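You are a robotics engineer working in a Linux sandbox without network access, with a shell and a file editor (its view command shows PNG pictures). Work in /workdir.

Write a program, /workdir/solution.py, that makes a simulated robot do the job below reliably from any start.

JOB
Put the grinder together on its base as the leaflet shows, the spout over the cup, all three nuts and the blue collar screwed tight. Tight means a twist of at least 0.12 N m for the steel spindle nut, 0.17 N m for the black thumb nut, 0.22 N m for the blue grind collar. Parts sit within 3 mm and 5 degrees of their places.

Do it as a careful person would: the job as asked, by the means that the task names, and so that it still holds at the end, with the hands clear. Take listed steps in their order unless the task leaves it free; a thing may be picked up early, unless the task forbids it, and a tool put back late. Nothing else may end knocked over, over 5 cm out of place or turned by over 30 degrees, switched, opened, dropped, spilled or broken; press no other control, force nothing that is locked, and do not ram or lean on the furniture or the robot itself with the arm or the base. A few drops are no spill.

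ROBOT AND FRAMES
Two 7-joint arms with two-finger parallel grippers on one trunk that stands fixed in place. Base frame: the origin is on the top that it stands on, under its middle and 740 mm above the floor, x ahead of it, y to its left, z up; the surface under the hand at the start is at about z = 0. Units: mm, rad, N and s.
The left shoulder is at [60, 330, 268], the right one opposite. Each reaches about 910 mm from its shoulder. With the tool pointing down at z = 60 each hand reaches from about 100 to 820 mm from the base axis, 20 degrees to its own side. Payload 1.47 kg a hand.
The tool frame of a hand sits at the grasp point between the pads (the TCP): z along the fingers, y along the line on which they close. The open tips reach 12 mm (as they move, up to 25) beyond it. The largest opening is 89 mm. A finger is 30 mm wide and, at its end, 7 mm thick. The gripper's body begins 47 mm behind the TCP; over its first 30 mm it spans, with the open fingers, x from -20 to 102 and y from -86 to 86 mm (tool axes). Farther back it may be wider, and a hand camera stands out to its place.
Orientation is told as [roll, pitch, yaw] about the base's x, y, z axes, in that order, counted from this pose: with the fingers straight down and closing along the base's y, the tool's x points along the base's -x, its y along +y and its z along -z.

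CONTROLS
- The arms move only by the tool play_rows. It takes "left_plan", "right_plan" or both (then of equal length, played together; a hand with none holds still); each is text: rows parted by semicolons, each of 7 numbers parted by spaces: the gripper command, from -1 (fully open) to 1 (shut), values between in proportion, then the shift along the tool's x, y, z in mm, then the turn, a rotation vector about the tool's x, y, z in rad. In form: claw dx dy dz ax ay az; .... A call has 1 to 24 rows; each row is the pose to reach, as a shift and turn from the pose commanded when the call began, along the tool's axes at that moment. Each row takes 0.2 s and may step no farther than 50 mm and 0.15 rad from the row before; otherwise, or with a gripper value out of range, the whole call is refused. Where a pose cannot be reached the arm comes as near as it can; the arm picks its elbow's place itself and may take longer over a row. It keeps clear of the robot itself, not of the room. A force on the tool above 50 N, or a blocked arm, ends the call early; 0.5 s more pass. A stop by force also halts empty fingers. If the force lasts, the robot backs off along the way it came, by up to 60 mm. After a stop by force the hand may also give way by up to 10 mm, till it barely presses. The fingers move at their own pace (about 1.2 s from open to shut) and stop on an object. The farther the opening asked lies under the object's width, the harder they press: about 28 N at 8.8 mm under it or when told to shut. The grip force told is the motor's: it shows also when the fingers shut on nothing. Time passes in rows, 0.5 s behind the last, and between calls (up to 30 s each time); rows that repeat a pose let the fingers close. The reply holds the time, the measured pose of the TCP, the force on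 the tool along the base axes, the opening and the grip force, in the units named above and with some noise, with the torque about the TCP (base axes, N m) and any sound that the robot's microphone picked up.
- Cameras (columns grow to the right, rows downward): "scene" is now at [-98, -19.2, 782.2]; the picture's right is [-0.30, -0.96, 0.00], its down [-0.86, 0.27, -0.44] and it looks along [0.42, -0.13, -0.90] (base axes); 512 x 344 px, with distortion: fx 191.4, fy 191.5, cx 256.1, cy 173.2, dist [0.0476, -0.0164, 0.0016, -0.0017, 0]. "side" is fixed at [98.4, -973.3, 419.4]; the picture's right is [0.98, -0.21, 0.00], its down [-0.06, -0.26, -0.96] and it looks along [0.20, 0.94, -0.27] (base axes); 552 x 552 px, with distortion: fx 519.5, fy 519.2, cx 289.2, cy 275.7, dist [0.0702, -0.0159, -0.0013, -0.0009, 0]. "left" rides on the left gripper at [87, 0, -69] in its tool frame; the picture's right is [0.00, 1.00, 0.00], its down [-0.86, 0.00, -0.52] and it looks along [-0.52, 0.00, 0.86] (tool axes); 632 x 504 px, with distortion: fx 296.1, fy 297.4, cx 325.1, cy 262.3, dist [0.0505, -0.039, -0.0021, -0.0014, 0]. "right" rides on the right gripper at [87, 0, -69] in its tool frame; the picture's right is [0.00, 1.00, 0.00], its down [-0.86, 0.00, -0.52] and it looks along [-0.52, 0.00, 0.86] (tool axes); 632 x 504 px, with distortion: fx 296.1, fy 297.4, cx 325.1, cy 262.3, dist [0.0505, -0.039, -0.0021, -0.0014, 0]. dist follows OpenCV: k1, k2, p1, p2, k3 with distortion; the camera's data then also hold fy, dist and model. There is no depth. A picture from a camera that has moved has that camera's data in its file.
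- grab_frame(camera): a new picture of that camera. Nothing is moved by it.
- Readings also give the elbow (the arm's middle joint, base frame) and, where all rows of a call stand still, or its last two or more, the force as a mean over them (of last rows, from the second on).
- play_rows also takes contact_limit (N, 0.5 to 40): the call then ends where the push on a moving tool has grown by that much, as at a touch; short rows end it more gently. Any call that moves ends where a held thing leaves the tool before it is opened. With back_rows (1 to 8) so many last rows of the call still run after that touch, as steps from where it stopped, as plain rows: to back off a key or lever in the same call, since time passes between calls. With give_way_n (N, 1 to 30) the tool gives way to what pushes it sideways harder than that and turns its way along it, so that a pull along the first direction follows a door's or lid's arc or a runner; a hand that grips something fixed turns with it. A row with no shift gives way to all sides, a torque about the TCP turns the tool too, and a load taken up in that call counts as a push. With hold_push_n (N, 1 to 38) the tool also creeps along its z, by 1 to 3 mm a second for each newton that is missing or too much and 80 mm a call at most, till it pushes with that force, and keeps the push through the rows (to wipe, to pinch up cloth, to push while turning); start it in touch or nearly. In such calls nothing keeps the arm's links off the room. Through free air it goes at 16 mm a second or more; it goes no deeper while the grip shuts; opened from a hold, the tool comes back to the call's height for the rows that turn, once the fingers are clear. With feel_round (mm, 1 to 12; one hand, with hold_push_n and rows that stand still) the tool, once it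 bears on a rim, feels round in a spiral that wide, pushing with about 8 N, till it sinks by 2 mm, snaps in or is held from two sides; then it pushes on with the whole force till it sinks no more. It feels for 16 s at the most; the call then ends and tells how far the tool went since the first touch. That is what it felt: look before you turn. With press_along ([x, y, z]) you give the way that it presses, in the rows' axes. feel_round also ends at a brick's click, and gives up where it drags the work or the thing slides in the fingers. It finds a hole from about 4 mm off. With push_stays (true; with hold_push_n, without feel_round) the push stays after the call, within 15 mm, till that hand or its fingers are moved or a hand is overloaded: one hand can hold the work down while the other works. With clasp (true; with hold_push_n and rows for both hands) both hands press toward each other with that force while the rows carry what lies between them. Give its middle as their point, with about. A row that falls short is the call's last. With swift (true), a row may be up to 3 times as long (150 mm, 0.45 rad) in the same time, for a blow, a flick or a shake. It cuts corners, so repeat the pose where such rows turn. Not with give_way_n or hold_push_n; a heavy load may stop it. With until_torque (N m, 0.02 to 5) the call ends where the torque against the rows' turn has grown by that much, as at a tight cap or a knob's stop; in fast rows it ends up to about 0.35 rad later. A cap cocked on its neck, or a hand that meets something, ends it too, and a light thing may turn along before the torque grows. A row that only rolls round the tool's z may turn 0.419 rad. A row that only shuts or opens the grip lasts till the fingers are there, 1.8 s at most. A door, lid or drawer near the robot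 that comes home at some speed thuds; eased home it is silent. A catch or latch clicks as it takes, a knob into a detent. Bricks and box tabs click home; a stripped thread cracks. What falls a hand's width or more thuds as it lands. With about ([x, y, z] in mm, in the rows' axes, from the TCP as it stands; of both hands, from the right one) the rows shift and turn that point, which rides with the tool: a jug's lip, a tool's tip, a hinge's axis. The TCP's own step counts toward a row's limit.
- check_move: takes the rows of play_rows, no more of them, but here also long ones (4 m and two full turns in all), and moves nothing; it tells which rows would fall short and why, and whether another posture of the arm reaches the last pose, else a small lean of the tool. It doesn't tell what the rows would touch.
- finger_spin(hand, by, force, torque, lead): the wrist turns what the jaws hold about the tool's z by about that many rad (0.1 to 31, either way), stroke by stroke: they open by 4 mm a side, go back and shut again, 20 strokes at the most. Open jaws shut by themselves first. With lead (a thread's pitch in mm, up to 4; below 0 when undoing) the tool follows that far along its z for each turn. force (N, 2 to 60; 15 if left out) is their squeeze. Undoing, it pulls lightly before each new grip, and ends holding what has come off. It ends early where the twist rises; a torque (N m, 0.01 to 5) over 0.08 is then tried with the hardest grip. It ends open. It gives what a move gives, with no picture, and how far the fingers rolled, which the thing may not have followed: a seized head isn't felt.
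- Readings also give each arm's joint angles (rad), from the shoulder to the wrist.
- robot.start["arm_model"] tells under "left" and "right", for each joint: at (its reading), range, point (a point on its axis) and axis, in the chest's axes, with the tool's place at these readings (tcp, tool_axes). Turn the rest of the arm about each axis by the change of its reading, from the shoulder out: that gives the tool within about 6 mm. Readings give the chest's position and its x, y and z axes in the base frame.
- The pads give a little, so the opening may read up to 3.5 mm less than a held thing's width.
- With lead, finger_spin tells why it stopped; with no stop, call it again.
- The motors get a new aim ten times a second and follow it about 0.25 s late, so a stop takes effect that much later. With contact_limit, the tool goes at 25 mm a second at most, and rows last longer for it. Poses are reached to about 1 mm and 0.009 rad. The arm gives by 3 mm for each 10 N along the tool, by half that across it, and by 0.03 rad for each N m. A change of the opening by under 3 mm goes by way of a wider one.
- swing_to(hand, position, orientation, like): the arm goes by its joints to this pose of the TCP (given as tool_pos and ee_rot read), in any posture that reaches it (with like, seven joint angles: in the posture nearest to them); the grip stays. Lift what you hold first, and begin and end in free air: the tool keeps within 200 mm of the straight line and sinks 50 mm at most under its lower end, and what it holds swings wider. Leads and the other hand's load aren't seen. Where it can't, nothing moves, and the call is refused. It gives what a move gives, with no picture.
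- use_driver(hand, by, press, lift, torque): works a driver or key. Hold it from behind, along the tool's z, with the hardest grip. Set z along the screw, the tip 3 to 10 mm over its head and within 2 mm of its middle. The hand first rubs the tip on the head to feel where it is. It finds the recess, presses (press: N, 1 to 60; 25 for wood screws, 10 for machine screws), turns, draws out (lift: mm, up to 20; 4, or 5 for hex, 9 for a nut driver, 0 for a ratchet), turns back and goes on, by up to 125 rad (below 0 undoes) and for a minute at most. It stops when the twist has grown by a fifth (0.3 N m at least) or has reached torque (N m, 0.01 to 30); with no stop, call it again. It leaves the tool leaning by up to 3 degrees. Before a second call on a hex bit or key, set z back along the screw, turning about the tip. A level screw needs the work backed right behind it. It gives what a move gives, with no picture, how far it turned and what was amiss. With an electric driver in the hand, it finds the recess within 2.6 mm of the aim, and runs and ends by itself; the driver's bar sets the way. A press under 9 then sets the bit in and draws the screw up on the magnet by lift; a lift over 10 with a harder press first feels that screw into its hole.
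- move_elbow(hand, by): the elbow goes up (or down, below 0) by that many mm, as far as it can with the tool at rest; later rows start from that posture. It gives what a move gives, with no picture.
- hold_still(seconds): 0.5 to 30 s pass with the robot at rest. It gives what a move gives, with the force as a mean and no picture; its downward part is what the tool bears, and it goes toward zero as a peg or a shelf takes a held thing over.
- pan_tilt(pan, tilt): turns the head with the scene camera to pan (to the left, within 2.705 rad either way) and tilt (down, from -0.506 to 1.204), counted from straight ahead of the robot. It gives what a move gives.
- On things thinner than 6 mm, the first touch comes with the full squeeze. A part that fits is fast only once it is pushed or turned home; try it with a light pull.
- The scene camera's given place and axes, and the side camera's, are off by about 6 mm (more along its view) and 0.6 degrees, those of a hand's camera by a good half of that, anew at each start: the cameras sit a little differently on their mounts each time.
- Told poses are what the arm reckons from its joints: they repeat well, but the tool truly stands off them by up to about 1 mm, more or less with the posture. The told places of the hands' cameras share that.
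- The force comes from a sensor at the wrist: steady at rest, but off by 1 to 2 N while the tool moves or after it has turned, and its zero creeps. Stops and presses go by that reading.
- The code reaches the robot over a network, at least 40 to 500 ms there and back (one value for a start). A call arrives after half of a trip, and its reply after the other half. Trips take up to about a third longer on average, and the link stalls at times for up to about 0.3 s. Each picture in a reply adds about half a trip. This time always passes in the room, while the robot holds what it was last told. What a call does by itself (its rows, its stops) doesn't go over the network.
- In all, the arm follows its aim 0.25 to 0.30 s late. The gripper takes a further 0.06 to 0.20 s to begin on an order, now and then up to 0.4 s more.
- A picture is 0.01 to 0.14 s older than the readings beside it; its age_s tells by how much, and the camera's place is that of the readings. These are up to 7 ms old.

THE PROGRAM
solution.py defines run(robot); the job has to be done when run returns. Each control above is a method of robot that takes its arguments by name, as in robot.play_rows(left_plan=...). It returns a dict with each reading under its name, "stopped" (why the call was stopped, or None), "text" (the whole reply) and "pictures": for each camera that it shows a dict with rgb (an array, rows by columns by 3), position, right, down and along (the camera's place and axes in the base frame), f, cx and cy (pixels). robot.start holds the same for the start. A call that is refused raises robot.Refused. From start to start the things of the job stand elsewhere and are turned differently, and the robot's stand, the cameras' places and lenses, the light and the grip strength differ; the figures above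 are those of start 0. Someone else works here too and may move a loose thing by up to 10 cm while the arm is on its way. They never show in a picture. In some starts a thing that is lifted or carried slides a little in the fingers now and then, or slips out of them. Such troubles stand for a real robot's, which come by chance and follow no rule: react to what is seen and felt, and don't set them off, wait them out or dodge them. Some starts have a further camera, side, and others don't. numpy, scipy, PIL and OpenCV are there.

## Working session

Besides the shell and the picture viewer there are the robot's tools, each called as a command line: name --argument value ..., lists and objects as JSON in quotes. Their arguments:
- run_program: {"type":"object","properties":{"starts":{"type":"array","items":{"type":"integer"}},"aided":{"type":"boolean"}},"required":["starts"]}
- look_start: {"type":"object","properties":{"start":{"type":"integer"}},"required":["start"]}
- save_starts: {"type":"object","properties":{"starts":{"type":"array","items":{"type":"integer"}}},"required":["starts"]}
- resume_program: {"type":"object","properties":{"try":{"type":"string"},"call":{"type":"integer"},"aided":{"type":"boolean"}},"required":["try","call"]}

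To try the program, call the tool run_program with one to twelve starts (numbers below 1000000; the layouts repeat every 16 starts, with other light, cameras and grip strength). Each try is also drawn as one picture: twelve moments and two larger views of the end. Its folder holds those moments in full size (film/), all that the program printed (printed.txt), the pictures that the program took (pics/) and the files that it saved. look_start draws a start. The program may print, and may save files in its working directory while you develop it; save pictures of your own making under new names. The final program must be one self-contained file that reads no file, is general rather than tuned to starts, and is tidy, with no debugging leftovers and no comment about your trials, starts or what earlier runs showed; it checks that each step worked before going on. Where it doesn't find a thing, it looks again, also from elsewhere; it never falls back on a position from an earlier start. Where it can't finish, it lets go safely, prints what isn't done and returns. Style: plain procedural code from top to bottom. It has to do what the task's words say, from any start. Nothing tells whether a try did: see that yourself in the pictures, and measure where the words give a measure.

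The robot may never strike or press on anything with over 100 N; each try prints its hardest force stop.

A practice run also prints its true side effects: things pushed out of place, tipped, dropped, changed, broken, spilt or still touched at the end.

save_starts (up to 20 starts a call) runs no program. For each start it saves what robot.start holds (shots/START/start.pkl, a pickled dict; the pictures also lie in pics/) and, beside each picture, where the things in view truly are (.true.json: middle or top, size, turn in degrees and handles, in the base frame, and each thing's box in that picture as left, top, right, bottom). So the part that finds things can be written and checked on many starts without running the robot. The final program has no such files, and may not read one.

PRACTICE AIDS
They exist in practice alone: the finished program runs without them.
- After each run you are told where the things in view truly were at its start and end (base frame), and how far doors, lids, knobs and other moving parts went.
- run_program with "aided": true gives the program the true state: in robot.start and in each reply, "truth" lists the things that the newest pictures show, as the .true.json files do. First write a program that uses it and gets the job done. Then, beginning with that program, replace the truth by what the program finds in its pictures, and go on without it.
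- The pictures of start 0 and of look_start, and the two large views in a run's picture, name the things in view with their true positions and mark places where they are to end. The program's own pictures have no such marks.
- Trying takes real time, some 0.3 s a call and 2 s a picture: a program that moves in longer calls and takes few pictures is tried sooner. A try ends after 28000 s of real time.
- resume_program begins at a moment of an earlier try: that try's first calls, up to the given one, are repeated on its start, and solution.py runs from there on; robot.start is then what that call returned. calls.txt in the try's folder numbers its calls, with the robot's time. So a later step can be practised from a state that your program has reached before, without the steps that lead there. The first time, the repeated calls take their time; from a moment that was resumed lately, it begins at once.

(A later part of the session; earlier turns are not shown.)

```bash
cd /workdir && wc -l src/*.py && cat src/1_head.py src/2_vision.py
```

```text
  122 src/1_head.py
  283 src/2_vision.py
  137 src/3_find.py
  348 src/4_room.py
  575 src/5_job.py
   17 src/9_dev.py
 1482 total
"""Put the grinder together on its base, in the leaflet's order.

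The head camera finds the base and the hand cameras find the parts. Each part
is measured from above, gripped, measured again in the fingers, lowered onto
its seat under a force guard and then checked by its height and by a picture.
Lengths are in mm, angles in rad, forces in N, twists in N m.
"""
import cv2
import numpy as np
from scipy.ndimage import maximum_filter, uniform_filter1d
from scipy.spatial.transform import Rotation

cv2.setNumThreads(1)

# Half of each part's cross-section as (radius, height) corners.
OUTLINE = {
    'cup': [(0, 0), (26, 0), (26, 58), (23.4, 58), (23.4, 3), (0, 3)],
    'bush': [(4.6, 0), (10, 0), (10, 8), (4.6, 8)],
    'sweeper': [(4.6, 0), (23, 0), (23, 3), (10, 3), (10, 10), (4.6, 10)],
    'cone': [(4.6, 0), (15.5, 0), (9.5, 18), (4.6, 18)],
    'worm': [(4.6, 0), (10, 0), (10, 12), (4.6, 12)],
    'spindle nut': [(3.2, 0), (10.2, 0), (10.2, 13), (3.2, 13)],
    'housing': [(24.8, 0), (29, 0), (29, 56), (25.2, 56)],
    'thumb nut': [(3.2, 0), (11.8, 0), (11.8, 15), (3.2, 15)],
    'ring': [(17, 0), (24, 0), (24, 30), (28.5, 30), (28.5, 38), (17.5, 38), (13.7, 18)],
    'collar': [(30, 0), (33.6, 0), (33.6, 18), (27, 18), (27, 32), (21.5, 32), (21.5, 14), (30, 14)],
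    'seal': [(17.8, 0), (21, 0), (21, 8), (24.5, 8), (24.5, 16), (17.8, 16)],
    'hopper': [(14.5, 0), (17, 0), (17, 12), (22, 12), (29, 30), (29, 68), (26.8, 68), (26.8, 34), (22, 34), (14.5, 14)],
    'guard': [(0, 0), (7, 0), (7, 24), (0, 24), (0, 0), (20.5, 0), (25, 0), (25, 4), (20.5, 4), (20.5, 0)],
    'lid': [(0, 0), (26, 0), (26, 7), (29, 7), (29, 11), (9, 11), (9, 25), (0, 25)],
    'spindle': [(0, 84.7), (3.9, 84.7), (3.9, 129.7), (3.1, 129.7), (3.1, 141.7), (0, 141.7)],
    'stud': [(0, 78.7), (3.1, 78.7), (3.1, 97), (0, 97)],
}
# The rings (radius, height) that show best from above; the colour is read just inside the first.
RINGS = {
    'cup': [(26, 58), (23.4, 58)],
    'bush': [(10, 8), (4.6, 8)],
    'sweeper': [(10, 10), (4.6, 10), (23, 3)],
    'cone': [(9.5, 18), (4.6, 18), (15, 1)],
    'worm': [(10, 12), (4.6, 12)],
    'spindle nut': [(10.2, 13), (3.2, 13)],
    'housing': [(29, 56), (25.2, 56)],
    'thumb nut': [(11.8, 15), (3.2, 15)],
    'ring': [(28.5, 38), (17.5, 38), (13.7, 18)],
    'collar': [(27, 32), (21.5, 32), (33.6, 18)],
    'seal': [(24.5, 16), (17.8, 16)],
    'hopper': [(28, 68), (28, 32), (22, 34), (22, 12), (16, 13)],
    'guard': [(25, 4), (20.5, 4), (7, 24)],
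    'lid': [(29, 11)],
}
# Colour against the table as logarithms: brightness, redness, blueness, and the spread of the brightness.
TINT = {
    'cup': (-0.5, 0.44, -0.37, 0.3),
    'bush': (-0.3, 0.22, -1.0, 0.45),
    'sweeper': (0.18, 0.01, 0.0, 0.15),
    'cone': (0.05, -0.02, 0.05, 0.35),
    'worm': (-0.3, -0.57, -0.36, 0.3),
    'spindle nut': (0.0, -0.02, 0.04, 0.3),
    'housing': (0.08, -0.03, 0.05, 0.25),
    'thumb nut': (-0.96, -0.01, 0.04, 0.25),
    'ring': (-0.65, -0.04, 0.07, 0.2),
    'collar': (-0.5, -0.39, 0.46, 0.3),
    'seal': (-1.0, 0.94, -0.03, 0.3),
    'hopper': (-0.07, 0.02, -0.02, 0.15),
    'guard': (-0.12, 0.21, -1.0, 0.3),
    'lid': (-1.12, 0.0, 0.03, 0.25),
}
# The leans, in degrees, at which a part that has fallen can come to rest. The small ones are alike either way up.
LEANS = {
    'cup': (90, 180), 'bush': (90,), 'sweeper': (180,), 'cone': (108, 180), 'worm': (90,), 'spindle nut': (90,),
    'housing': (90, 180), 'thumb nut': (90,), 'ring': (81.5, 180), 'collar': (90, 115, 180), 'seal': (90, 180),
    'hopper': (68, 90, 180), 'guard': (132, 180), 'lid': (145, 180),
}
BOX_HALF = np.array([49.5, 84.6])
BOX_TOP = 78.7
BOX_ROUND = 7.7
STUD_OFFSET = 66.0
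CUP_OFFSET = 83.0

# Where the fingers take each part: its width there, and the fingertips' height over its foot.
GRIP = {
    'cup': (52, 38), 'bush': (20, 2), 'sweeper': (46, 2), 'cone': (31, 1.5), 'worm': (21, 2.5),
    'spindle nut': (21, 4), 'housing': (59, 34), 'thumb nut': (24, 8), 'ring': (57, 31),
    'collar': (54, 21), 'seal': (49, 9.5), 'hopper': (58, 48), 'guard': (14, 17), 'lid': (18, 13),
}
# The leaflet's steps: the part, its seat on the base (toward the back, to the left), the height of its foot
# where it enters and where it rests, and the part that it enters where that is not the base.
STEPS = [
    ('cup', (-CUP_OFFSET, 0), 14, 9, None),
    ('bush', (0, 0), 143, 84, None),
    ('sweeper', (0, 0), 143, 92, None),
    ('cone', (0, 0), 143, 102, None),
    ('worm', (0, 0), 143, 120, None),
    ('spindle nut', (0, 0), 143, 138.6, None),
    ('housing', (0, 0), 146, 78, None),
    ('thumb nut', (0, STUD_OFFSET), 98, 92.3, None),
    ('thumb nut', (0, -STUD_OFFSET), 98, 92.3, None),
    ('ring', (0, 0), 146, 104, 'housing'),
    ('collar', (0, 0), 146, 134.5, 'ring'),
    ('seal', (0, 0), 160, 152, 'collar'),
    ('hopper', (0, 0), 168, 156, 'seal'),
    ('guard', (0, 0), 224, 190, 'hopper'),
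    ('lid', (0, 0), 224, 217, 'hopper'),
]
# Pitch, the height of the foot once screwed home, and the twist asked for.
THREAD = {'spindle nut': (1, 132.3, 0.12), 'thumb nut': (1, 85.3, 0.17), 'collar': (2, 128, 0.22)}

SHOULDER = {'left': np.array([60.0, 330.0]), 'right': np.array([60.0, -330.0])}
INWARD = {'left': -1, 'right': 1}
OPEN = 88.8
HIGH = 330.0
NEAREST = 160.0
CAMERA_OUT = 87.0
TCP_IN_CAMERA = np.array([0, 38.8, 104.0])
LOOK_BACK = 57.0
TILTS = (-0.6, -0.45, -0.3, -0.15, 0, 0.3, 0.5, 0.7, 0.9, 1.1, 1.3)
SLIDES = np.arange(-8, 88) / 4
# Survey views: the bearing from the shoulder (inward counts up), the reach and the tool's tilt.
SURVEY = [(1.25, 280, 0), (0.45, 470, 0.3), (0.2, 280, 0), (-0.8, 280, 0)]
MORE_VIEWS = [(1.65, 250, 0), (0.85, 430, 0.3), (0.7, 250, 0), (-0.25, 470, 0.3), (-0.3, 250, 0), (-1.4, 250, 0)]

job = {}


# ---------------------------------------------------------------- geometry

def unit(angle):
    return np.stack([np.cos(angle), np.sin(angle)], -1)


def wrap(angle):
    return (angle + np.pi) % (2 * np.pi) - np.pi


def heading(vector):
    return np.arctan2(vector[1], vector[0])


def turn(rotation_vector):
    return cv2.Rodrigues(np.array(rotation_vector, float))[0]


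def with_z(xy, z):
    xy = np.asarray(xy, float)
    return np.concatenate([xy, np.broadcast_to(z, xy.shape[:-1])[..., None]], -1)


def upright(xy, z=0.0, yaw=0.0):
    """A pose is a thing's foot, its lean about x and about y, and then its yaw."""
    return np.array([xy[0], xy[1], z, 0, 0, yaw])


def axes_of(pose):
    return turn((0, 0, pose[5])) @ turn((pose[3], pose[4], 0))


def to_world(pose, points):
    return np.asarray(points) @ axes_of(pose).T + pose[:3]


def to_local(pose, points):
    return (np.asarray(points) - pose[:3]) @ axes_of(pose)


def grid(centre, reach, cell):
    steps = cell * np.arange(-int(reach / cell), int(reach / cell) + 1)
    return np.stack(np.meshgrid(centre[0] + steps, centre[1] + steps), -1)


def radius_of(kind):
    return max(OUTLINE[kind])[0]


def height_of(kind):
    return max(z for _, z in OUTLINE[kind])


def middle(kind, pose):
    return to_world(pose, (0, 0, height_of(kind) / 2))


def hull(kind, pose):
    """Points round the rims of a part, and at the tips of the housing's wings and spout."""
    points = [with_z(r * AROUND[::3], z) for r, z in OUTLINE[kind] if r > 6]
    if kind == 'housing':
        points += [[(x, side * y, 0) for side in (-1, 1)] for x, y in ((13, 79), (-13, 79), (-76, 11), (-52, 11))]
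    return to_world(pose, np.concatenate(points))


def toppled(pose):
    return abs(pose[4]) > 0.1


def resting(kind, place, lean, yaw):
    """The pose of a part that rests at this lean with its middle over the place."""
    pose = np.array([0, 0, 0, 0, lean, yaw], float)
    pose[:3] = place - with_z(middle(kind, pose)[:2], hull(kind, pose)[:, 2].min())
    return pose


# ---------------------------------------------------------------- pictures

def develop(raw):
    """Undistort a picture and note its grain and its camera."""
    lens = np.array([[raw['f'], 0, raw['cx']], [0, raw['fy'], raw['cy']], [0, 0, 1]])
    maps = cv2.initUndistortRectifyMap(lens, np.array(raw['dist'], float), None, lens,
                                       raw['rgb'].shape[1::-1], cv2.CV_32FC1)
    image = cv2.remap(raw['rgb'], *maps, cv2.INTER_CUBIC, borderMode=cv2.BORDER_REPLICATE)
    rows = image[::7].astype(np.float32)
    grain = np.median(np.linalg.norm(rows[:, 2:] - rows[:, :-2], axis=-1))
    axes = Rotation.from_matrix(np.c_[raw['right'], raw['down'], raw['along']]).as_matrix()
    return dict(image=image, grain=max(grain, 1.5), lens=lens, axes=axes, eye=np.array(raw['position'], float))


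def remount(pic, mount):
    """The same picture with its camera shifted and turned along its own axes."""
    return dict(pic, eye=pic['eye'] + pic['axes'] @ mount[:3], axes=pic['axes'] @ turn(mount[3:]))


def project(pic, points):
    rays = (points - pic['eye']) @ pic['axes'] @ pic['lens'].T
    return rays[..., :2] / np.maximum(rays[..., 2:], 1e-3)


def in_frame(pic, pixels, above_fingers=False):
    rows, columns = pic['image'].shape[:2]
    if above_fingers:
        rows = pic['lens'][1, 2] + 0.15 * pic['lens'][1, 1]
    return (pixels > 5).all(-1) & (pixels[..., 0] < columns - 6) & (pixels[..., 1] < rows - 6)


def sample(pic, pixels):
    flat = pixels.reshape(len(pixels), -1, 2).astype(np.float32)
    colours = cv2.remap(pic['image'].astype(np.float32), flat, None, cv2.INTER_CUBIC,
                        borderMode=cv2.BORDER_REPLICATE)
    return colours.reshape(*pixels.shape[:-1], -1)


def plan_view(pic, cells, z):
    """The picture laid on the level plane at height z, one pixel for each cell of a grid."""
    cell = cells[0, 1, 0] - cells[0, 0, 0]
    plane = np.c_[[cell, 0, 0], [0, cell, 0], with_z(cells[0, 0], z) - pic['eye']]
    view = cv2.warpPerspective(pic['image'], pic['lens'] @ pic['axes'].T @ plane, cells.shape[1::-1],
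                               flags=cv2.INTER_CUBIC | cv2.WARP_INVERSE_MAP, borderMode=cv2.BORDER_REPLICATE)
    return view.astype(np.float32)


def edge_field(view, grain):
    """Which way the edges run at each pixel, whichever side is darker: cosine and sine of twice their normal's angle."""
    view = cv2.GaussianBlur(np.float32(view), (0, 0), 0.7)
    dx, dy = (cv2.Sobel(view, -1, *order, scale=1 / 8) for order in ((1, 0), (0, 1)))
    xx, yy, xy = (cv2.GaussianBlur((a * b).sum(-1), (0, 0), 0.6) for a, b in ((dx, dx), (dy, dy), (dx, dy)))
    return np.dstack([xx - yy, 2 * xy]) / np.float32(xx + yy + (0.25 * grain) ** 2)[..., None]


# ---------------------------------------------------------------- edge models
# An edge model takes the camera's place in the thing's own frame and gives
# curves of CURVE points each, and which of those points can be seen.

CURVE = 48
AROUND = unit(np.linspace(0, 2 * np.pi, CURVE, endpoint=False))


def unhidden(kind, curves, eye):
    """Which points the round body of this kind does not hide from the eye."""
    if kind == 'hopper':
        return np.ones(curves.shape[:-1], bool)
    solid = np.zeros((640, 160), np.uint8)
    cv2.fillPoly(solid, [np.int32(np.round((np.array(OUTLINE[kind]) + (0, 2)) * 4))], 1)
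    solid = cv2.erode(solid, np.ones((3, 3), np.uint8))
    rays = eye - curves
    rays /= np.linalg.norm(rays, axis=-1, keepdims=True)
    path = curves[..., None, :] + rays[..., None, :] * np.geomspace(0.8, 70, 32)[:, None]
    column = np.minimum(np.hypot(path[..., 0], path[..., 1]) * 4 + 0.5, 159).astype(int)
    row = np.clip((path[..., 2] + 2) * 4 + 0.5, 0, 639).astype(int)
    return ~solid[row, column].any(-1)


def skin(kind, eye):
    """Points along and beside those rims of a part that the eye sees."""
    corners = np.array(OUTLINE[kind], float)
    section = [corner + step * unit(heading(neighbour - corner)) for shift in (-1, 1) for step in (0.3, 1, 1.7)
               for corner, neighbour in zip(corners, np.roll(corners, shift, 0))]
    points = np.concatenate([with_z(r * unit(np.arange(0, 2 * np.pi, 1 / r)), z) for r, z in section if r > 2])
    return points[unhidden(kind, points, eye)]


def round_edges(kind, eye):
    corners = OUTLINE[kind]
    curves = [with_z(r * AROUND, z) for r, z in dict.fromkeys(corners) if r > 0]
    distance = np.hypot(*eye[:2])
    for (r, low), (r_high, high) in zip(corners, corners[1:]):
        if high - low > 6 and r > 0:
            grazing = (r + (r_high - r) * (eye[2] - low) / (high - low)) / (distance + 1e-6)
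            for side in (-1, 1) if abs(grazing) < 0.8 else ():
                way = unit(heading(eye) + side * np.arccos(grazing))
                curves.append(np.linspace(with_z(r * way, low + 1), with_z(r_high * way, high - 1), CURVE))
    curves = np.array(curves)
    return curves, unhidden(kind, curves, eye)


def part_edges(kind, eye):
    curves, seen = round_edges(kind, eye)
    if kind != 'housing':
        return curves, seen
    wings = []
    for side in (-1, 1):
        wings.append(with_z(3.5 * AROUND + (0, side * STUD_OFFSET), 6))
        wings.append(np.linspace((-11, side * 79, 6), (11, side * 79, 6), CURVE))
        wings += [np.linspace((x, side * 34, 6), (x, side * 77, 6), CURVE) for x in (-13, 13)]
    wings = np.array(wings)
    return np.concatenate([curves, wings]), np.concatenate([seen, unhidden(kind, wings, eye)])


def box_edges(eye):
    """The outline of the base's rounded top, as seen from above it."""
    curves, seen = [], []
    for across in (0, 1):
        for side in (-1, 1):
            centre = np.array([BOX_HALF[across], BOX_TOP]) - BOX_ROUND
            sight = np.array([side * eye[across], eye[2]]) - centre
            out, z = centre + BOX_ROUND * unit(heading(sight) - np.pi / 2)
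            line = np.zeros((CURVE, 3))
            line[:, across] = side * out
            line[:, 1 - across] = np.linspace(-1, 1, CURVE) * (BOX_HALF[1 - across] - 8)
            line[:, 2] = z
            curves.append(line)
            seen.append(np.full(CURVE, sight[0] < BOX_ROUND - 2))
    return np.array(curves), np.array(seen)


def bare_base_edges(eye):
    pieces = [box_edges(eye), round_edges('spindle', eye)]
    for side in (-1, 1):
        place = np.array([0, side * STUD_OFFSET, 0])
        curves, seen = round_edges('stud', eye - place)
        pieces.append((curves + place, seen))
    return tuple(np.concatenate(piece) for piece in zip(*pieces))


# ---------------------------------------------------------------- fitting

def nearest_edges(pic, pixels, span):
    """For each point of the curves: the normal, the offset to the edge along it, and the edge's clarity."""
    along = np.gradient(pixels, axis=1)
    spacing = np.linalg.norm(along, axis=-1) + 1e-9
    along /= spacing[..., None]
    normal = along[..., ::-1] * (1, -1)
    steps = np.arange(-span - 1.5, span + 1.6, 0.5)
    across = pixels[..., None, :] + steps[:, None] * normal[..., None, :]
    colours = sum(sample(pic, across + k * along[..., None, :]) for k in (-1.2, 0, 1.2)) / 3
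    colours = uniform_filter1d(colours, 3, axis=1)
    slope = np.linalg.norm(colours[..., 3:, :] - colours[..., :-3, :], axis=-1)
    steps = steps[3:] - 0.75
    before, here, after = slope[..., :-2], slope[..., 1:-1], slope[..., 2:]
    offsets = steps[1:-1] + 0.25 * np.clip((after - before) / np.maximum(2 * here - before - after, 1e-6), -1, 1)
    merit = here * ((here >= before) & (here >= after)) * np.exp(-(offsets / span) ** 2)
    best = merit.argmax(-1)[..., None]
    strength = np.take_along_axis(here * (merit > 0), best, -1)[..., 0] / pic['grain']
    clarity = strength ** 2 / (strength ** 2 + 1.5 ** 2)
    return normal, np.take_along_axis(offsets, best, -1)[..., 0], clarity, np.minimum(spacing, 4) ** 0.5


def fit(pics, model, start, slack, spans=(3, 2, 1.5, 1.5)):
    """Move an edge model onto the edges in the pictures.

    start is a pose, or a pose followed by a change of the camera's mount; slack
    is how far each of its numbers may be off. Returns the fitted numbers and
    the share of the model that lies on clear edges.
    """
    def pixels_at(pic, curves, numbers):
        return project(remount(pic, numbers[6:]) if len(numbers) > 6 else pic, to_world(numbers, curves))

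    nudges = np.diag(slack)[np.flatnonzero(slack)].astype(float)
    change = np.zeros(len(nudges))
    for span in spans:
        numbers = start + change @ nudges
        rows = []
        for pic in pics:
            curves, seen = model(to_local(numbers, pic['eye']))
            pixels = pixels_at(pic, curves, numbers)
            seen = seen & in_frame(pic, pixels)
            normal, offset, clarity, length = nearest_edges(pic, pixels, span)
            slopes = [((pixels_at(pic, curves, numbers + 0.01 * nudge) - pixels) * normal).sum(-1) * 100
                      for nudge in nudges]
            rows.append(np.stack([offset, clarity, length, *slopes], -1)[seen])
        rows = np.concatenate(rows)
        if len(rows) < 20:
            return start, 0.0
        offset, clarity, length, slopes = *rows[:, :3].T, rows[:, 3:]
        miss = offset
        for scale in span * np.array([1, 0.6, 0.4, 0.3, 0.3]):
            weighted = slopes.T * (clarity * length / (1 + (miss / scale) ** 2) ** 2)
            step = np.linalg.solve(weighted @ slopes + np.eye(len(change)), weighted @ offset - change)
            miss = offset - slopes @ step
        change += step
    return start + change @ nudges, np.average(clarity * np.exp(-(miss / 0.9) ** 2), weights=length)


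def best(fits):
    return max(fits, key=lambda fitted: fitted[1])


def fit_part(pics, kind, start, slack, spans=(3, 2, 1.5, 1.5)):
    return fit(pics, lambda eye: part_edges(kind, eye), start, slack, spans)
```

```bash
cd /workdir && cat src/3_find.py
```

```text
# ---------------------------------------------------------------- finding

def sight_base(pic, centre, reach):
    """The likeliest place of the navy box, with the black tray in front of it, and how well it shows."""
    cells = grid(centre, reach, 3.0)
    framed = in_frame(pic, project(pic, with_z(cells, BOX_TOP)))
    near = np.linalg.norm(cells - centre, axis=-1) < 300
    table = np.percentile(plan_view(pic, cells, 0)[framed & near], 65, axis=0)
    navy = framed
    for z in (15, BOX_TOP):
        colour = plan_view(pic, cells, z) / table
        blueness = (colour[..., 2] - colour[..., 0]) / (colour.sum(-1) + 0.3)
        navy = np.minimum(navy, np.clip(blueness / 0.07, 0, 1) * (colour[..., 1] < 0.75))
    window = grid((0, 0), 120, 3.0)
    best = (-1,)
    for yaw in np.arange(0, np.pi, 0.04):
        outside = (abs(window @ unit(yaw + np.array([0, np.pi / 2])).T) - BOX_HALF).max(-1)
        inside, border = outside < 0, (outside > 0) & (outside < 18)
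        score = cv2.filter2D(np.float32(navy), -1, np.float32(inside / inside.sum() - border / border.sum()))
        score *= cells[..., 0] > 130
        best = max(best, (score.max(), yaw, *cells.reshape(-1, 2)[score.argmax()]))
    score, yaw, *xy = best
    tray = with_z(grid((-CUP_OFFSET - 8, 0), 20, 5.0), 10)
    return score, min((upright(xy, 0, yaw - half) for half in (0, np.pi)),
                      key=lambda pose: np.median(sample(pic, project(pic, to_world(pose, tray)))))


def ring_evidence(pic, cells, kinds):
    """For each kind, how well the picture's edges form its rings about each cell of a grid."""
    cell = cells[0, 1, 0] - cells[0, 0, 0]
    framed = in_frame(pic, project(pic, with_z(cells, 0)), True)
    field = cv2.split(edge_field(plan_view(pic, cells, 0), pic['grain']) * framed[..., None])
    nadir = (pic['eye'][:2] - cells[0, 0]) / cell
    evidence = {}
    for kind in kinds:
        evidence[kind] = 0
        for radius, z in RINGS[kind]:
            swell = pic['eye'][2] / (pic['eye'][2] - z)
            x, y = np.moveaxis(grid((0, 0), radius * swell + 2 * cell, cell), -1, 0)
            band = np.exp(-((np.hypot(x, y) - radius * swell) / (0.7 * cell)) ** 2)
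            twice = 2 * np.arctan2(y, x)
            score = sum(cv2.filter2D(part, -1, np.float32(band * wave(twice) / band.sum()), borderType=cv2.BORDER_CONSTANT)
                        for part, wave in zip(field, (np.cos, np.sin)))
            score = cv2.warpAffine(score, np.c_[swell * np.eye(2), (1 - swell) * nadir], score.shape[::-1],
                                   flags=cv2.INTER_LINEAR | cv2.WARP_INVERSE_MAP)
            evidence[kind] += score / len(RINGS[kind])
    return evidence


def tint(pic, kind, pose):
    """The colour of a part against the table round it: brightness, redness and blueness, as logarithms."""
    radius, z = RINGS[kind][0]
    face = skin(kind, to_local(pose, pic['eye'])) if toppled(pose) else with_z((radius - 2) * AROUND, z)
    face = sample(pic, project(pic, to_world(pose, face)))
    table = np.concatenate([(radius_of(kind) + pose[2] + gap) * AROUND for gap in (15, 30, 45)])
    table = sample(pic, project(pic, with_z(middle(kind, pose)[:2] + table, 0)))
    table = table[np.argsort(table.min(-1))[len(table) // 2:-len(table) // 6]]
    red, green, blue = np.log((np.median(face, 0) + 8) / (np.median(table, 0) + 8))
    return np.array([green, red - green, blue - green])


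def colour_match(pic, kind, pose):
    """How like the part's the colour is. From afar it is paler, being blended with the table's."""
    brightness, *hue, spread = TINT[kind]
    seen = tint(pic, kind, pose)
    spread += 0.2 * toppled(pose)
    hue = np.array(hue) * np.clip(seen[1:] @ hue / np.dot(hue, hue), 0.65, 1.2)
    misses = np.r_[(seen[0] - brightness) / spread, (seen[1:] - hue) / (0.06 + 0.18 * np.linalg.norm(hue))]
    return np.exp(-0.25 * misses @ misses)


def housing_yaw(pic, xy):
    """The turn that puts the dark spout and the two wing holes where the picture shows them."""
    def brightness(points, z):
        return np.log(sample(pic, project(pic, with_z(xy + points, z)))[..., 1].clip(0) + 8)

    yaws = np.arange(0, 2 * np.pi, 0.03)
    spout = np.array([-along * unit(yaws) + across * unit(yaws + np.pi / 2)
                      for along in (45, 55, 65) for across in (-6, 0, 6)])
    score = -brightness(spout, 22).mean(0)
    for side in (-1, 1):
        holes = side * STUD_OFFSET * unit(yaws + np.pi / 2)
        score += 0.5 * (brightness(holes + 8 * AROUND[::6, None], 6).min(0) - brightness(holes[None], 6)[0]).clip(0)
    return wrap(yaws[score.argmax()])


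def sight_parts(pic, kinds, centre, reach):
    """Everything about the centre that may be a part of these kinds, as (merit, kind, pose)."""
    cells = grid(centre, reach, max(1.0, pic['eye'][2] / 280))
    sightings = []
    for kind, evidence in ring_evidence(pic, cells, kinds).items():
        peaks = (evidence == maximum_filter(evidence, 15)) & (evidence > 0.2)
        for strength, xy in sorted(zip(evidence[peaks], cells[peaks]), key=lambda peak: -peak[0])[:15]:
            match = colour_match(pic, kind, upright(xy))
            if strength * match < 0.15:
                continue
            winged = kind == 'housing'
            pose, quality = fit_part([pic], kind, upright(xy, 0, housing_yaw(pic, xy) if winged else 0),
                                     [2, 2, 0, 0, 0, 0.05 * winged])
            sightings.append((np.sqrt(strength * quality) * match, kind, pose))
    return sightings


def busy_spots(pic, kind, centre, reach):
    """The places about the centre where edges crowd together on the scale of a part, the busiest first."""
    cells, z = grid(centre, reach, 1.5), height_of(kind) / 2
    framed = in_frame(pic, project(pic, with_z(cells, z)), True)
    edges = np.linalg.norm(edge_field(plan_view(pic, cells, z), 3 * pic['grain']), axis=-1) * framed
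    busy = cv2.GaussianBlur(edges, (0, 0), 0.5 * radius_of(kind))
    peaks = (busy == maximum_filter(busy, 9)) & (busy > 1.5 * np.median(busy[framed]))
    return cells[peaks][np.argsort(-busy[peaks])]


def sight_resting(pic, kind, place, reach, leans):
    """The best match near a place for a part that rests there at each of these leans, as (merit, kind, pose)."""
    pixel = np.linalg.norm(pic['eye'] - place) / pic['lens'][0, 0]
    field = dict(image=cv2.GaussianBlur(edge_field(pic['image'], pic['grain']), (0, 0), 0.6 / pixel))
    shifts = with_z(grid((0, 0), reach, 1.5), 0).reshape(-1, 1, 3)
    sightings = []
    for lean in np.radians(leans):
        turns = kind == 'housing' or np.sin(lean) > 0.1
        trials = []
        for yaw in np.linspace(0, 2 * np.pi, 40 if turns else 1, endpoint=False):
            pose = resting(kind, place, lean, yaw)
            curves, seen = part_edges(kind, to_local(pose, pic['eye']))
            points = to_world(pose, curves)
            along = np.gradient(project(pic, points), axis=1)[seen][::3]
            waves = -unit(2 * heading(along.T)) * np.linalg.norm(along, axis=1, keepdims=True)
            scores = sample(field, project(pic, points[seen][::3] + shifts)).reshape(len(shifts), -1) @ waves.ravel()
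            trials.append((pose + np.r_[shifts[scores.argmax(), 0], 0, 0, 0], scores.max() / np.linalg.norm(waves, axis=1).sum()))
        pose, strength = best(trials)
        pose, quality = fit_part([pic], kind, pose, [2, 2, 0, 0, 0, 0.08 * turns])
        sightings.append((np.sqrt(max(strength, 0) * quality) * colour_match(pic, kind, pose), kind, pose))
        if 'DBG' in job: job['DBG'].append((strength, quality, colour_match(pic, kind, pose), tint(pic, kind, pose)))  # dev
    return sightings
```

```bash
cd /workdir && cat src/4_room.py
```

```text
# ---------------------------------------------------------------- room
# Obstacles are upright cylinders: rows of x, y, radius and top. A stance of a
# hand is x, y, z of the TCP, the bearing of its camera, and its tilt that way.

def part_cylinders(kind, pose):
    radius = np.hypot(radius_of(kind), np.sin(pose[4]) * height_of(kind) / 2)
    cylinders = [(*middle(kind, pose)[:2], radius, hull(kind, pose)[:, 2].max())]
    if kind == 'housing':
        limbs = [(0, y, 12) for y in (-68, -44, 44, 68)] + [(-61, 0, 22), (-42, 0, 22)]
        cylinders += [(x, y, 16, z) for x, y, z in to_world(pose, limbs)]
    return np.array(cylinders)


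def grinder_cylinders():
    box = [(x, y, 12, BOX_TOP) for x in np.linspace(-39, 39, 5) for y in np.linspace(-74, 74, 9)]
    box += [(-CUP_OFFSET, 0, 42, 14), (0, 0, 5, 143), (0, STUD_OFFSET, 4, 98), (0, -STUD_OFFSET, 4, 98)]
    fitted = [part_cylinders(kind, upright(seat, z)) for kind, seat, z in job['fitted']]
    cylinders = np.concatenate([box, *fitted])
    return np.c_[to_world(job['base'], with_z(cylinders[:, :2], 0))[:, :2], cylinders[:, 2:]]


def robot_cylinders():
    feet = [(*shoulder, radius, top) for shoulder in SHOULDER.values() for radius, top in ((63, 15), (46, 300))]
    return np.array([*feet, (0, 0, 30, 500)])


def clearance(points, cylinders):
    points = points.reshape(-1, 1, 3)
    beside = np.linalg.norm(points[..., :2] - cylinders[:, :2], axis=-1) - cylinders[:, 2]
    return np.maximum(beside, points[..., 2] - cylinders[:, 3]).min()


def behind_base(points):
    return to_local(job['base'], points)[..., 0]


def leaflet_height(points):
    """The leaflet leans back behind the base: its height under these points, below zero in front of it."""
    return np.minimum(1.5 * (behind_base(points) - 190), 270)


def near_wall(points):
    return behind_base(points).max() > 395


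def tool_axes(stance):
    cos, sin = unit(stance[3])
    return np.array([[cos, sin, 0], [sin, -cos, 0], [0, 0, -1]]) @ turn([0, stance[4], 0])


def tip_length(gap):
    """How far the fingertips reach beyond the TCP at this opening."""
    return np.sqrt(55 ** 2 - (gap / 2 - 9) ** 2) - 30


def hand_points(stance, gap):
    """Points on the fingers, the gripper's body, the camera and the wrist."""
    tip = tip_length(gap)
    fingers = [(x, side * (gap / 2 + out), z) for x in (-15, 0, 15) for side in (-1, 1)
               for out, z in ((0, tip), (7, tip), (14, tip - 20), (27, tip - 46), (42, -47))]
    camera = [(x, y, -47) for x in (40, 60, 80, 102) for y in (-22, 0, 22)]
    wrist = [with_z(48 * AROUND[::4], z) for z in (-120, -165, -210, -255)]
    body = with_z(AROUND[::4] * (38, 55), -77)
    return np.concatenate([fingers, camera, body, *wrist]) @ tool_axes(stance).T + stance[:3]


def load_points(stance):
    return (job['load']['foot'] + job['load']['shape']) @ tool_axes(stance).T + stance[:3]


def carrying(hand):
    return job['load'] is not None and job['load']['hand'] == hand


def headroom(hand, stance):
    """The lowest TCP height at which the hand and its load pass well over everything there."""
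    points = hand_points(stance, job['opening'][hand])
    if carrying(hand):
        points = np.concatenate([points, load_points(stance)])
    cylinders = grinder_cylinders()
    near = np.linalg.norm(points[:, None, :2] - cylinders[:, :2], axis=-1) < cylinders[:, 2] + 20
    under = np.maximum((near * cylinders[:, 3]).max(-1), leaflet_height(points)).clip(height_of('hopper'))
    return stance[2] + (under + 14 - points[:, 2]).max()


def loose_parts():
    """Give each part that is still loose the best sighting that overlaps no better one."""
    wanted, parts, taken = list(job['loose']), [], np.array([(0, 0, 0, 0)])
    for _, kind, pose in sorted(job['sightings'], key=lambda sighting: -sighting[0]):
        if kind in wanted:
            own = part_cylinders(kind, pose)
            gaps = np.linalg.norm(own[:, None, :2] - taken[:, :2], axis=-1) - own[:, None, 2] - taken[:, 2]
            if gaps.min() > -5:
                wanted.remove(kind)
                parts.append((kind, pose))
                taken = np.concatenate([taken, own])
    return parts


def obstacles(but_at):
    """Everything on the table except the part at this place."""
    parts = [part_cylinders(kind, pose) for kind, pose in loose_parts() if np.linalg.norm(pose[:2] - but_at) > 15]
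    return np.concatenate([grinder_cylinders(), robot_cylinders(), *parts])


# ---------------------------------------------------------------- moving

def command(control, **arguments):
    reply = getattr(job['robot'], control)(**arguments)
    open('replies.txt', 'a').write(f"\n>>> {control} {str(arguments)[:1800]}\n{reply['text']}\n")  # dev
    if 'clock' in reply:
        job['readings'] = reply
    if reply.get('stopped'): note('  stop', control, reply['stopped'][:150])  # dev
    if 'sound' in reply['text'] or 'microphone' in reply['text']: note('  SOUND', [l for l in reply['text'].split('\n') if 'sound' in l or 'micro' in l])  # dev
    return reply


def reading(hand, name):
    return np.array(job['readings'][f'{hand}_{name}'], float)


def tool_now(hand):
    axes = Rotation.from_euler('xyz', reading(hand, 'ee_rot')).as_matrix() * (-1, 1, -1)
    return reading(hand, 'tool_pos'), axes


def stance_now(hand):
    position, axes = tool_now(hand)
    return np.array([*position, heading(axes[:, 1]) + np.pi / 2, np.arcsin(axes[2, 0])])


def plan_text(hand, moves):
    claw = np.clip(1 - 2 * job['opening'][hand] / OPEN, -1, 1)
    return {f'{hand}_plan': '; '.join(' '.join(f'{value:.4f}' for value in (claw, *move)) for move in moves)}


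def moves_to(hand, stances):
    position, axes = tool_now(hand)
    return [(*(stance[:3] - position) @ axes, *Rotation.from_matrix(axes.T @ tool_axes(stance)).as_rotvec())
            for stance in stances]


def play(hand, moves, **guards):
    return command('play_rows', **plan_text(hand, moves), **guards)['stopped']


def stay(hand, **guards):
    return play(hand, np.zeros((2, 6)), **guards)


def set_fingers(hand, gap):
    job['opening'][hand] = gap
    stay(hand)


def follow(hand, stances, step=42, **guards):
    """Go through the stances in straight lines. Returns why the hand stopped early, if it did."""
    corners = np.array([stance_now(hand), *stances])
    corners[:, 3] = np.unwrap(corners[:, 3])
    path = []
    for start, end in zip(corners, corners[1:]):
        rows = max(np.linalg.norm((end - start)[:3]) / step, np.linalg.norm((end - start)[3:]) / 0.13)
        path += list(np.linspace(start, end, int(rows) + 2)[1:])
    for piece in np.array_split(path + path[-1:], len(path) // 22 + 1):
        stopped = play(hand, moves_to(hand, piece), **guards)
        if stopped:
            return stopped
    return None


def lower(hand, stance, limit=4):
    """Go gently down to the stance, or till something is touched."""
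    follow(hand, [stance], step=6, contact_limit=limit)


def at_height(stance, z):
    return np.array([stance[0], stance[1], z, stance[3], stance[4]])


def drawn_back(stance, by):
    return np.r_[stance[:3] - by * tool_axes(stance)[:, 2], stance[3:]]


def bearing(hand, xy):
    return heading(xy[:2] - SHOULDER[hand])


def reach_to(hand, xy):
    return np.linalg.norm(xy[:2] - SHOULDER[hand])


def nearer_hand(xy):
    return min(SHOULDER, key=lambda hand: reach_to(hand, xy))


def wrist_reach(hand, stance):
    return reach_to(hand, stance[:3] - 280 * tool_axes(stance)[:, 2])


def arc(hand, start, goal):
    """Stances from start to goal round the shoulder, the way that the wrist can roll."""
    ends = np.array([[bearing(hand, end), reach_to(hand, end), end[2], wrap(end[3] - bearing(hand, end)), end[4]]
                     for end in (start, goal)])
    roll = -INWARD[hand] * reading(hand, 'joint angles')[6]
    ends[0, 3] = roll + wrap(ends[0, 3] - roll)
    sweep, stretch, _, twist, lean = ends[1] - ends[0]
    count = int(max(np.hypot(sweep * ends[:, 1].max(), stretch) / 36, np.hypot(sweep + twist, lean) / 0.125)) + 2
    return np.array([(*SHOULDER[hand] + reach * unit(angle), z, angle + roll, tilt)
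                     for angle, reach, z, roll, tilt in np.linspace(*ends, count)])


def round_the_cup(path):
    """The same way, bent so that it does not cross the cup."""
    u, v, _ = to_local(job['base'], path[:, :3]).T
    if job['fitted'] and u[0] < -CUP_OFFSET / 2 < u[-1]:
        side = np.sign(v[np.argmin(abs(u + CUP_OFFSET))])
        berth = np.sqrt(np.maximum(75 ** 2 - (u + CUP_OFFSET) ** 2, 0))
        v[1:-1] = np.where(berth > 0, side * np.maximum(side * v, berth), v)[1:-1]
        path[:, :2] = to_world(job['base'], np.c_[u, v, u])[:, :2]
    return path


def out_to(hand, stance, reach):
    """The stance, moved away from the shoulder if it is nearer than this."""
    return np.r_[SHOULDER[hand] + max(reach_to(hand, stance), reach) * unit(bearing(hand, stance)), stance[2:]]


def route(hand, goal):
    """Stances from here to the goal that pass over everything. A load is carried no higher than it needs.

    There is no room for the hand right under the shoulder, so it goes in and out of there on a slant.
    """
    now = stance_now(hand)
    path = arc(hand, out_to(hand, now, NEAREST), out_to(hand, goal, NEAREST))
    if carrying(hand):
        path = round_the_cup(path)
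        path[1:-1, 2] = 0
    needed = np.maximum(maximum_filter([headroom(hand, stance) for stance in path], 3), path[:, 2])
    path[:, 2] = np.minimum(np.maximum.accumulate(needed), np.maximum.accumulate(needed[::-1])[::-1])
    if reach_to(hand, now) < NEAREST:
        path = np.r_[[drawn_back(now, 25)], path]
    elif path[0, 2] < now[2] + 3:
        path = path[1:]
    return [*path, goal] if np.linalg.norm((path[-1] - goal)[:3]) > 1 else [*path[:-1], goal]


def in_reach(hand, stances):
    stances = stances[:-3][::len(stances) // 20 + 1] + stances[-3:]
    try:
        text = command('check_move', **plan_text(hand, moves_to(hand, stances)))['text']
    except job['robot'].Refused:
        return False
    if 'fall short' in text: note('  check', stances[-1], text[:200])  # dev
    return 'fall short' not in text


def ranked(options):
    """The stances of (merit, stance) options, the best first."""
    return [stance for _, stance in sorted(options, key=lambda option: -option[0])]


def first_in_reach(hand, stances):
    """The first of the stances that the arm can come to, or None. Those like one that fails are passed over."""
    for _ in range(25):
        if stances and in_reach(hand, route(hand, drawn_back(stances[0], 25)) + [drawn_back(stances[0], 5)]):
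            return stances[0]
        stances = [stance for stance in stances if (abs(stance - stances[0]) > (60, 60, 60, 0.5, 0.1)).any()]
    return None


def travel(hand, goal):
    """Returns whether the hand came to the goal. An arm that falls short is straightened and sent once more."""
    for again in (False, True):
        if again:
            straighten(hand)
        if follow(hand, route(hand, goal)):
            return False
        miss = stance_now(hand) - goal
        if np.linalg.norm(miss[:3]) < 6 and abs(wrap(miss[3])) < 0.1:
            return True
        note('  travel miss', hand, goal, miss, reading(hand, 'joint angles'))  # dev
    return False


def swing(hand, stance):
    """Go by the joints to a stance in free air, ending with the elbow up. Returns whether that was possible."""
    reach = reach_to(hand, stance)
    like = [INWARD[hand] * bearing(hand, stance), np.interp(reach, (150, 370, 700), (-0.8, -0.25, 1.0)), 0,
            np.interp(reach, (150, 370, 700), (2.9, 2.4, 0.9)), 0, 1,
            -INWARD[hand] * wrap(stance[3] - bearing(hand, stance))]
    orientation = Rotation.from_matrix(tool_axes(stance) * (-1, 1, -1)).as_euler('xyz')
    try:
        return not command('swing_to', hand=hand, position=stance[:3].tolist(), orientation=orientation.tolist(),
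                           like=[float(angle) for angle in like])['stopped']
    except job['robot'].Refused:
        note('  swing refused', hand, stance)  # dev
        return False


def straighten(hand):
    """Bring the elbow back to the top, high over the table and at an easy reach."""
    stance = stance_now(hand)
    stance[:2] = SHOULDER[hand] + np.clip(reach_to(hand, stance), 235, 620) * unit(bearing(hand, stance))
    stance[4] *= carrying(hand)
    stance[2] = max(stance[2], headroom(hand, stance) + 50)
    before = reading(hand, 'joint angles')  # dev
    follow(hand, route(hand, stance))
    swing(hand, stance)
    note('  straighten', before, reading(hand, 'joint angles'))  # dev


def tidy_elbow(hand):
    """Straighten an arm whose elbow has wandered. Returns whether it had."""
    wandered = abs(reading(hand, 'joint angles')[[2, 4]]).max() > 0.4
    if wandered:
        straighten(hand)
    return wandered


def high_stance(hand, inward, reach, tilt=0.0):
    angle = INWARD[hand] * inward
    return np.array([*SHOULDER[hand] + reach * unit(angle), HIGH, angle, tilt])


def clear_of_wall(hand, inward, reach):
    """Whether the hand can swing out to this bearing without coming near the wall."""
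    return not any(near_wall(hand_points(high_stance(hand, angle, reach), OPEN)) for angle in np.linspace(1, inward, 9))


def parking(hand):
    inward = next((angle for angle in np.arange(-0.7, 1, 0.2) if clear_of_wall(hand, angle, 260)), 1)
    return high_stance(hand, inward, 260)


def park(hand):
    goal = parking(hand)
    if np.linalg.norm((stance_now(hand) - goal)[:3]) > 20:
        job['opening'][hand] = OPEN
        if not (travel(hand, goal) or travel(hand, goal)):
            raise RuntimeError(f'the {hand} arm cannot be moved out of the way')
        tidy_elbow(hand)


def take_turn(hand):
    park('left' if hand == 'right' else 'right')
    tidy_elbow(hand)
```

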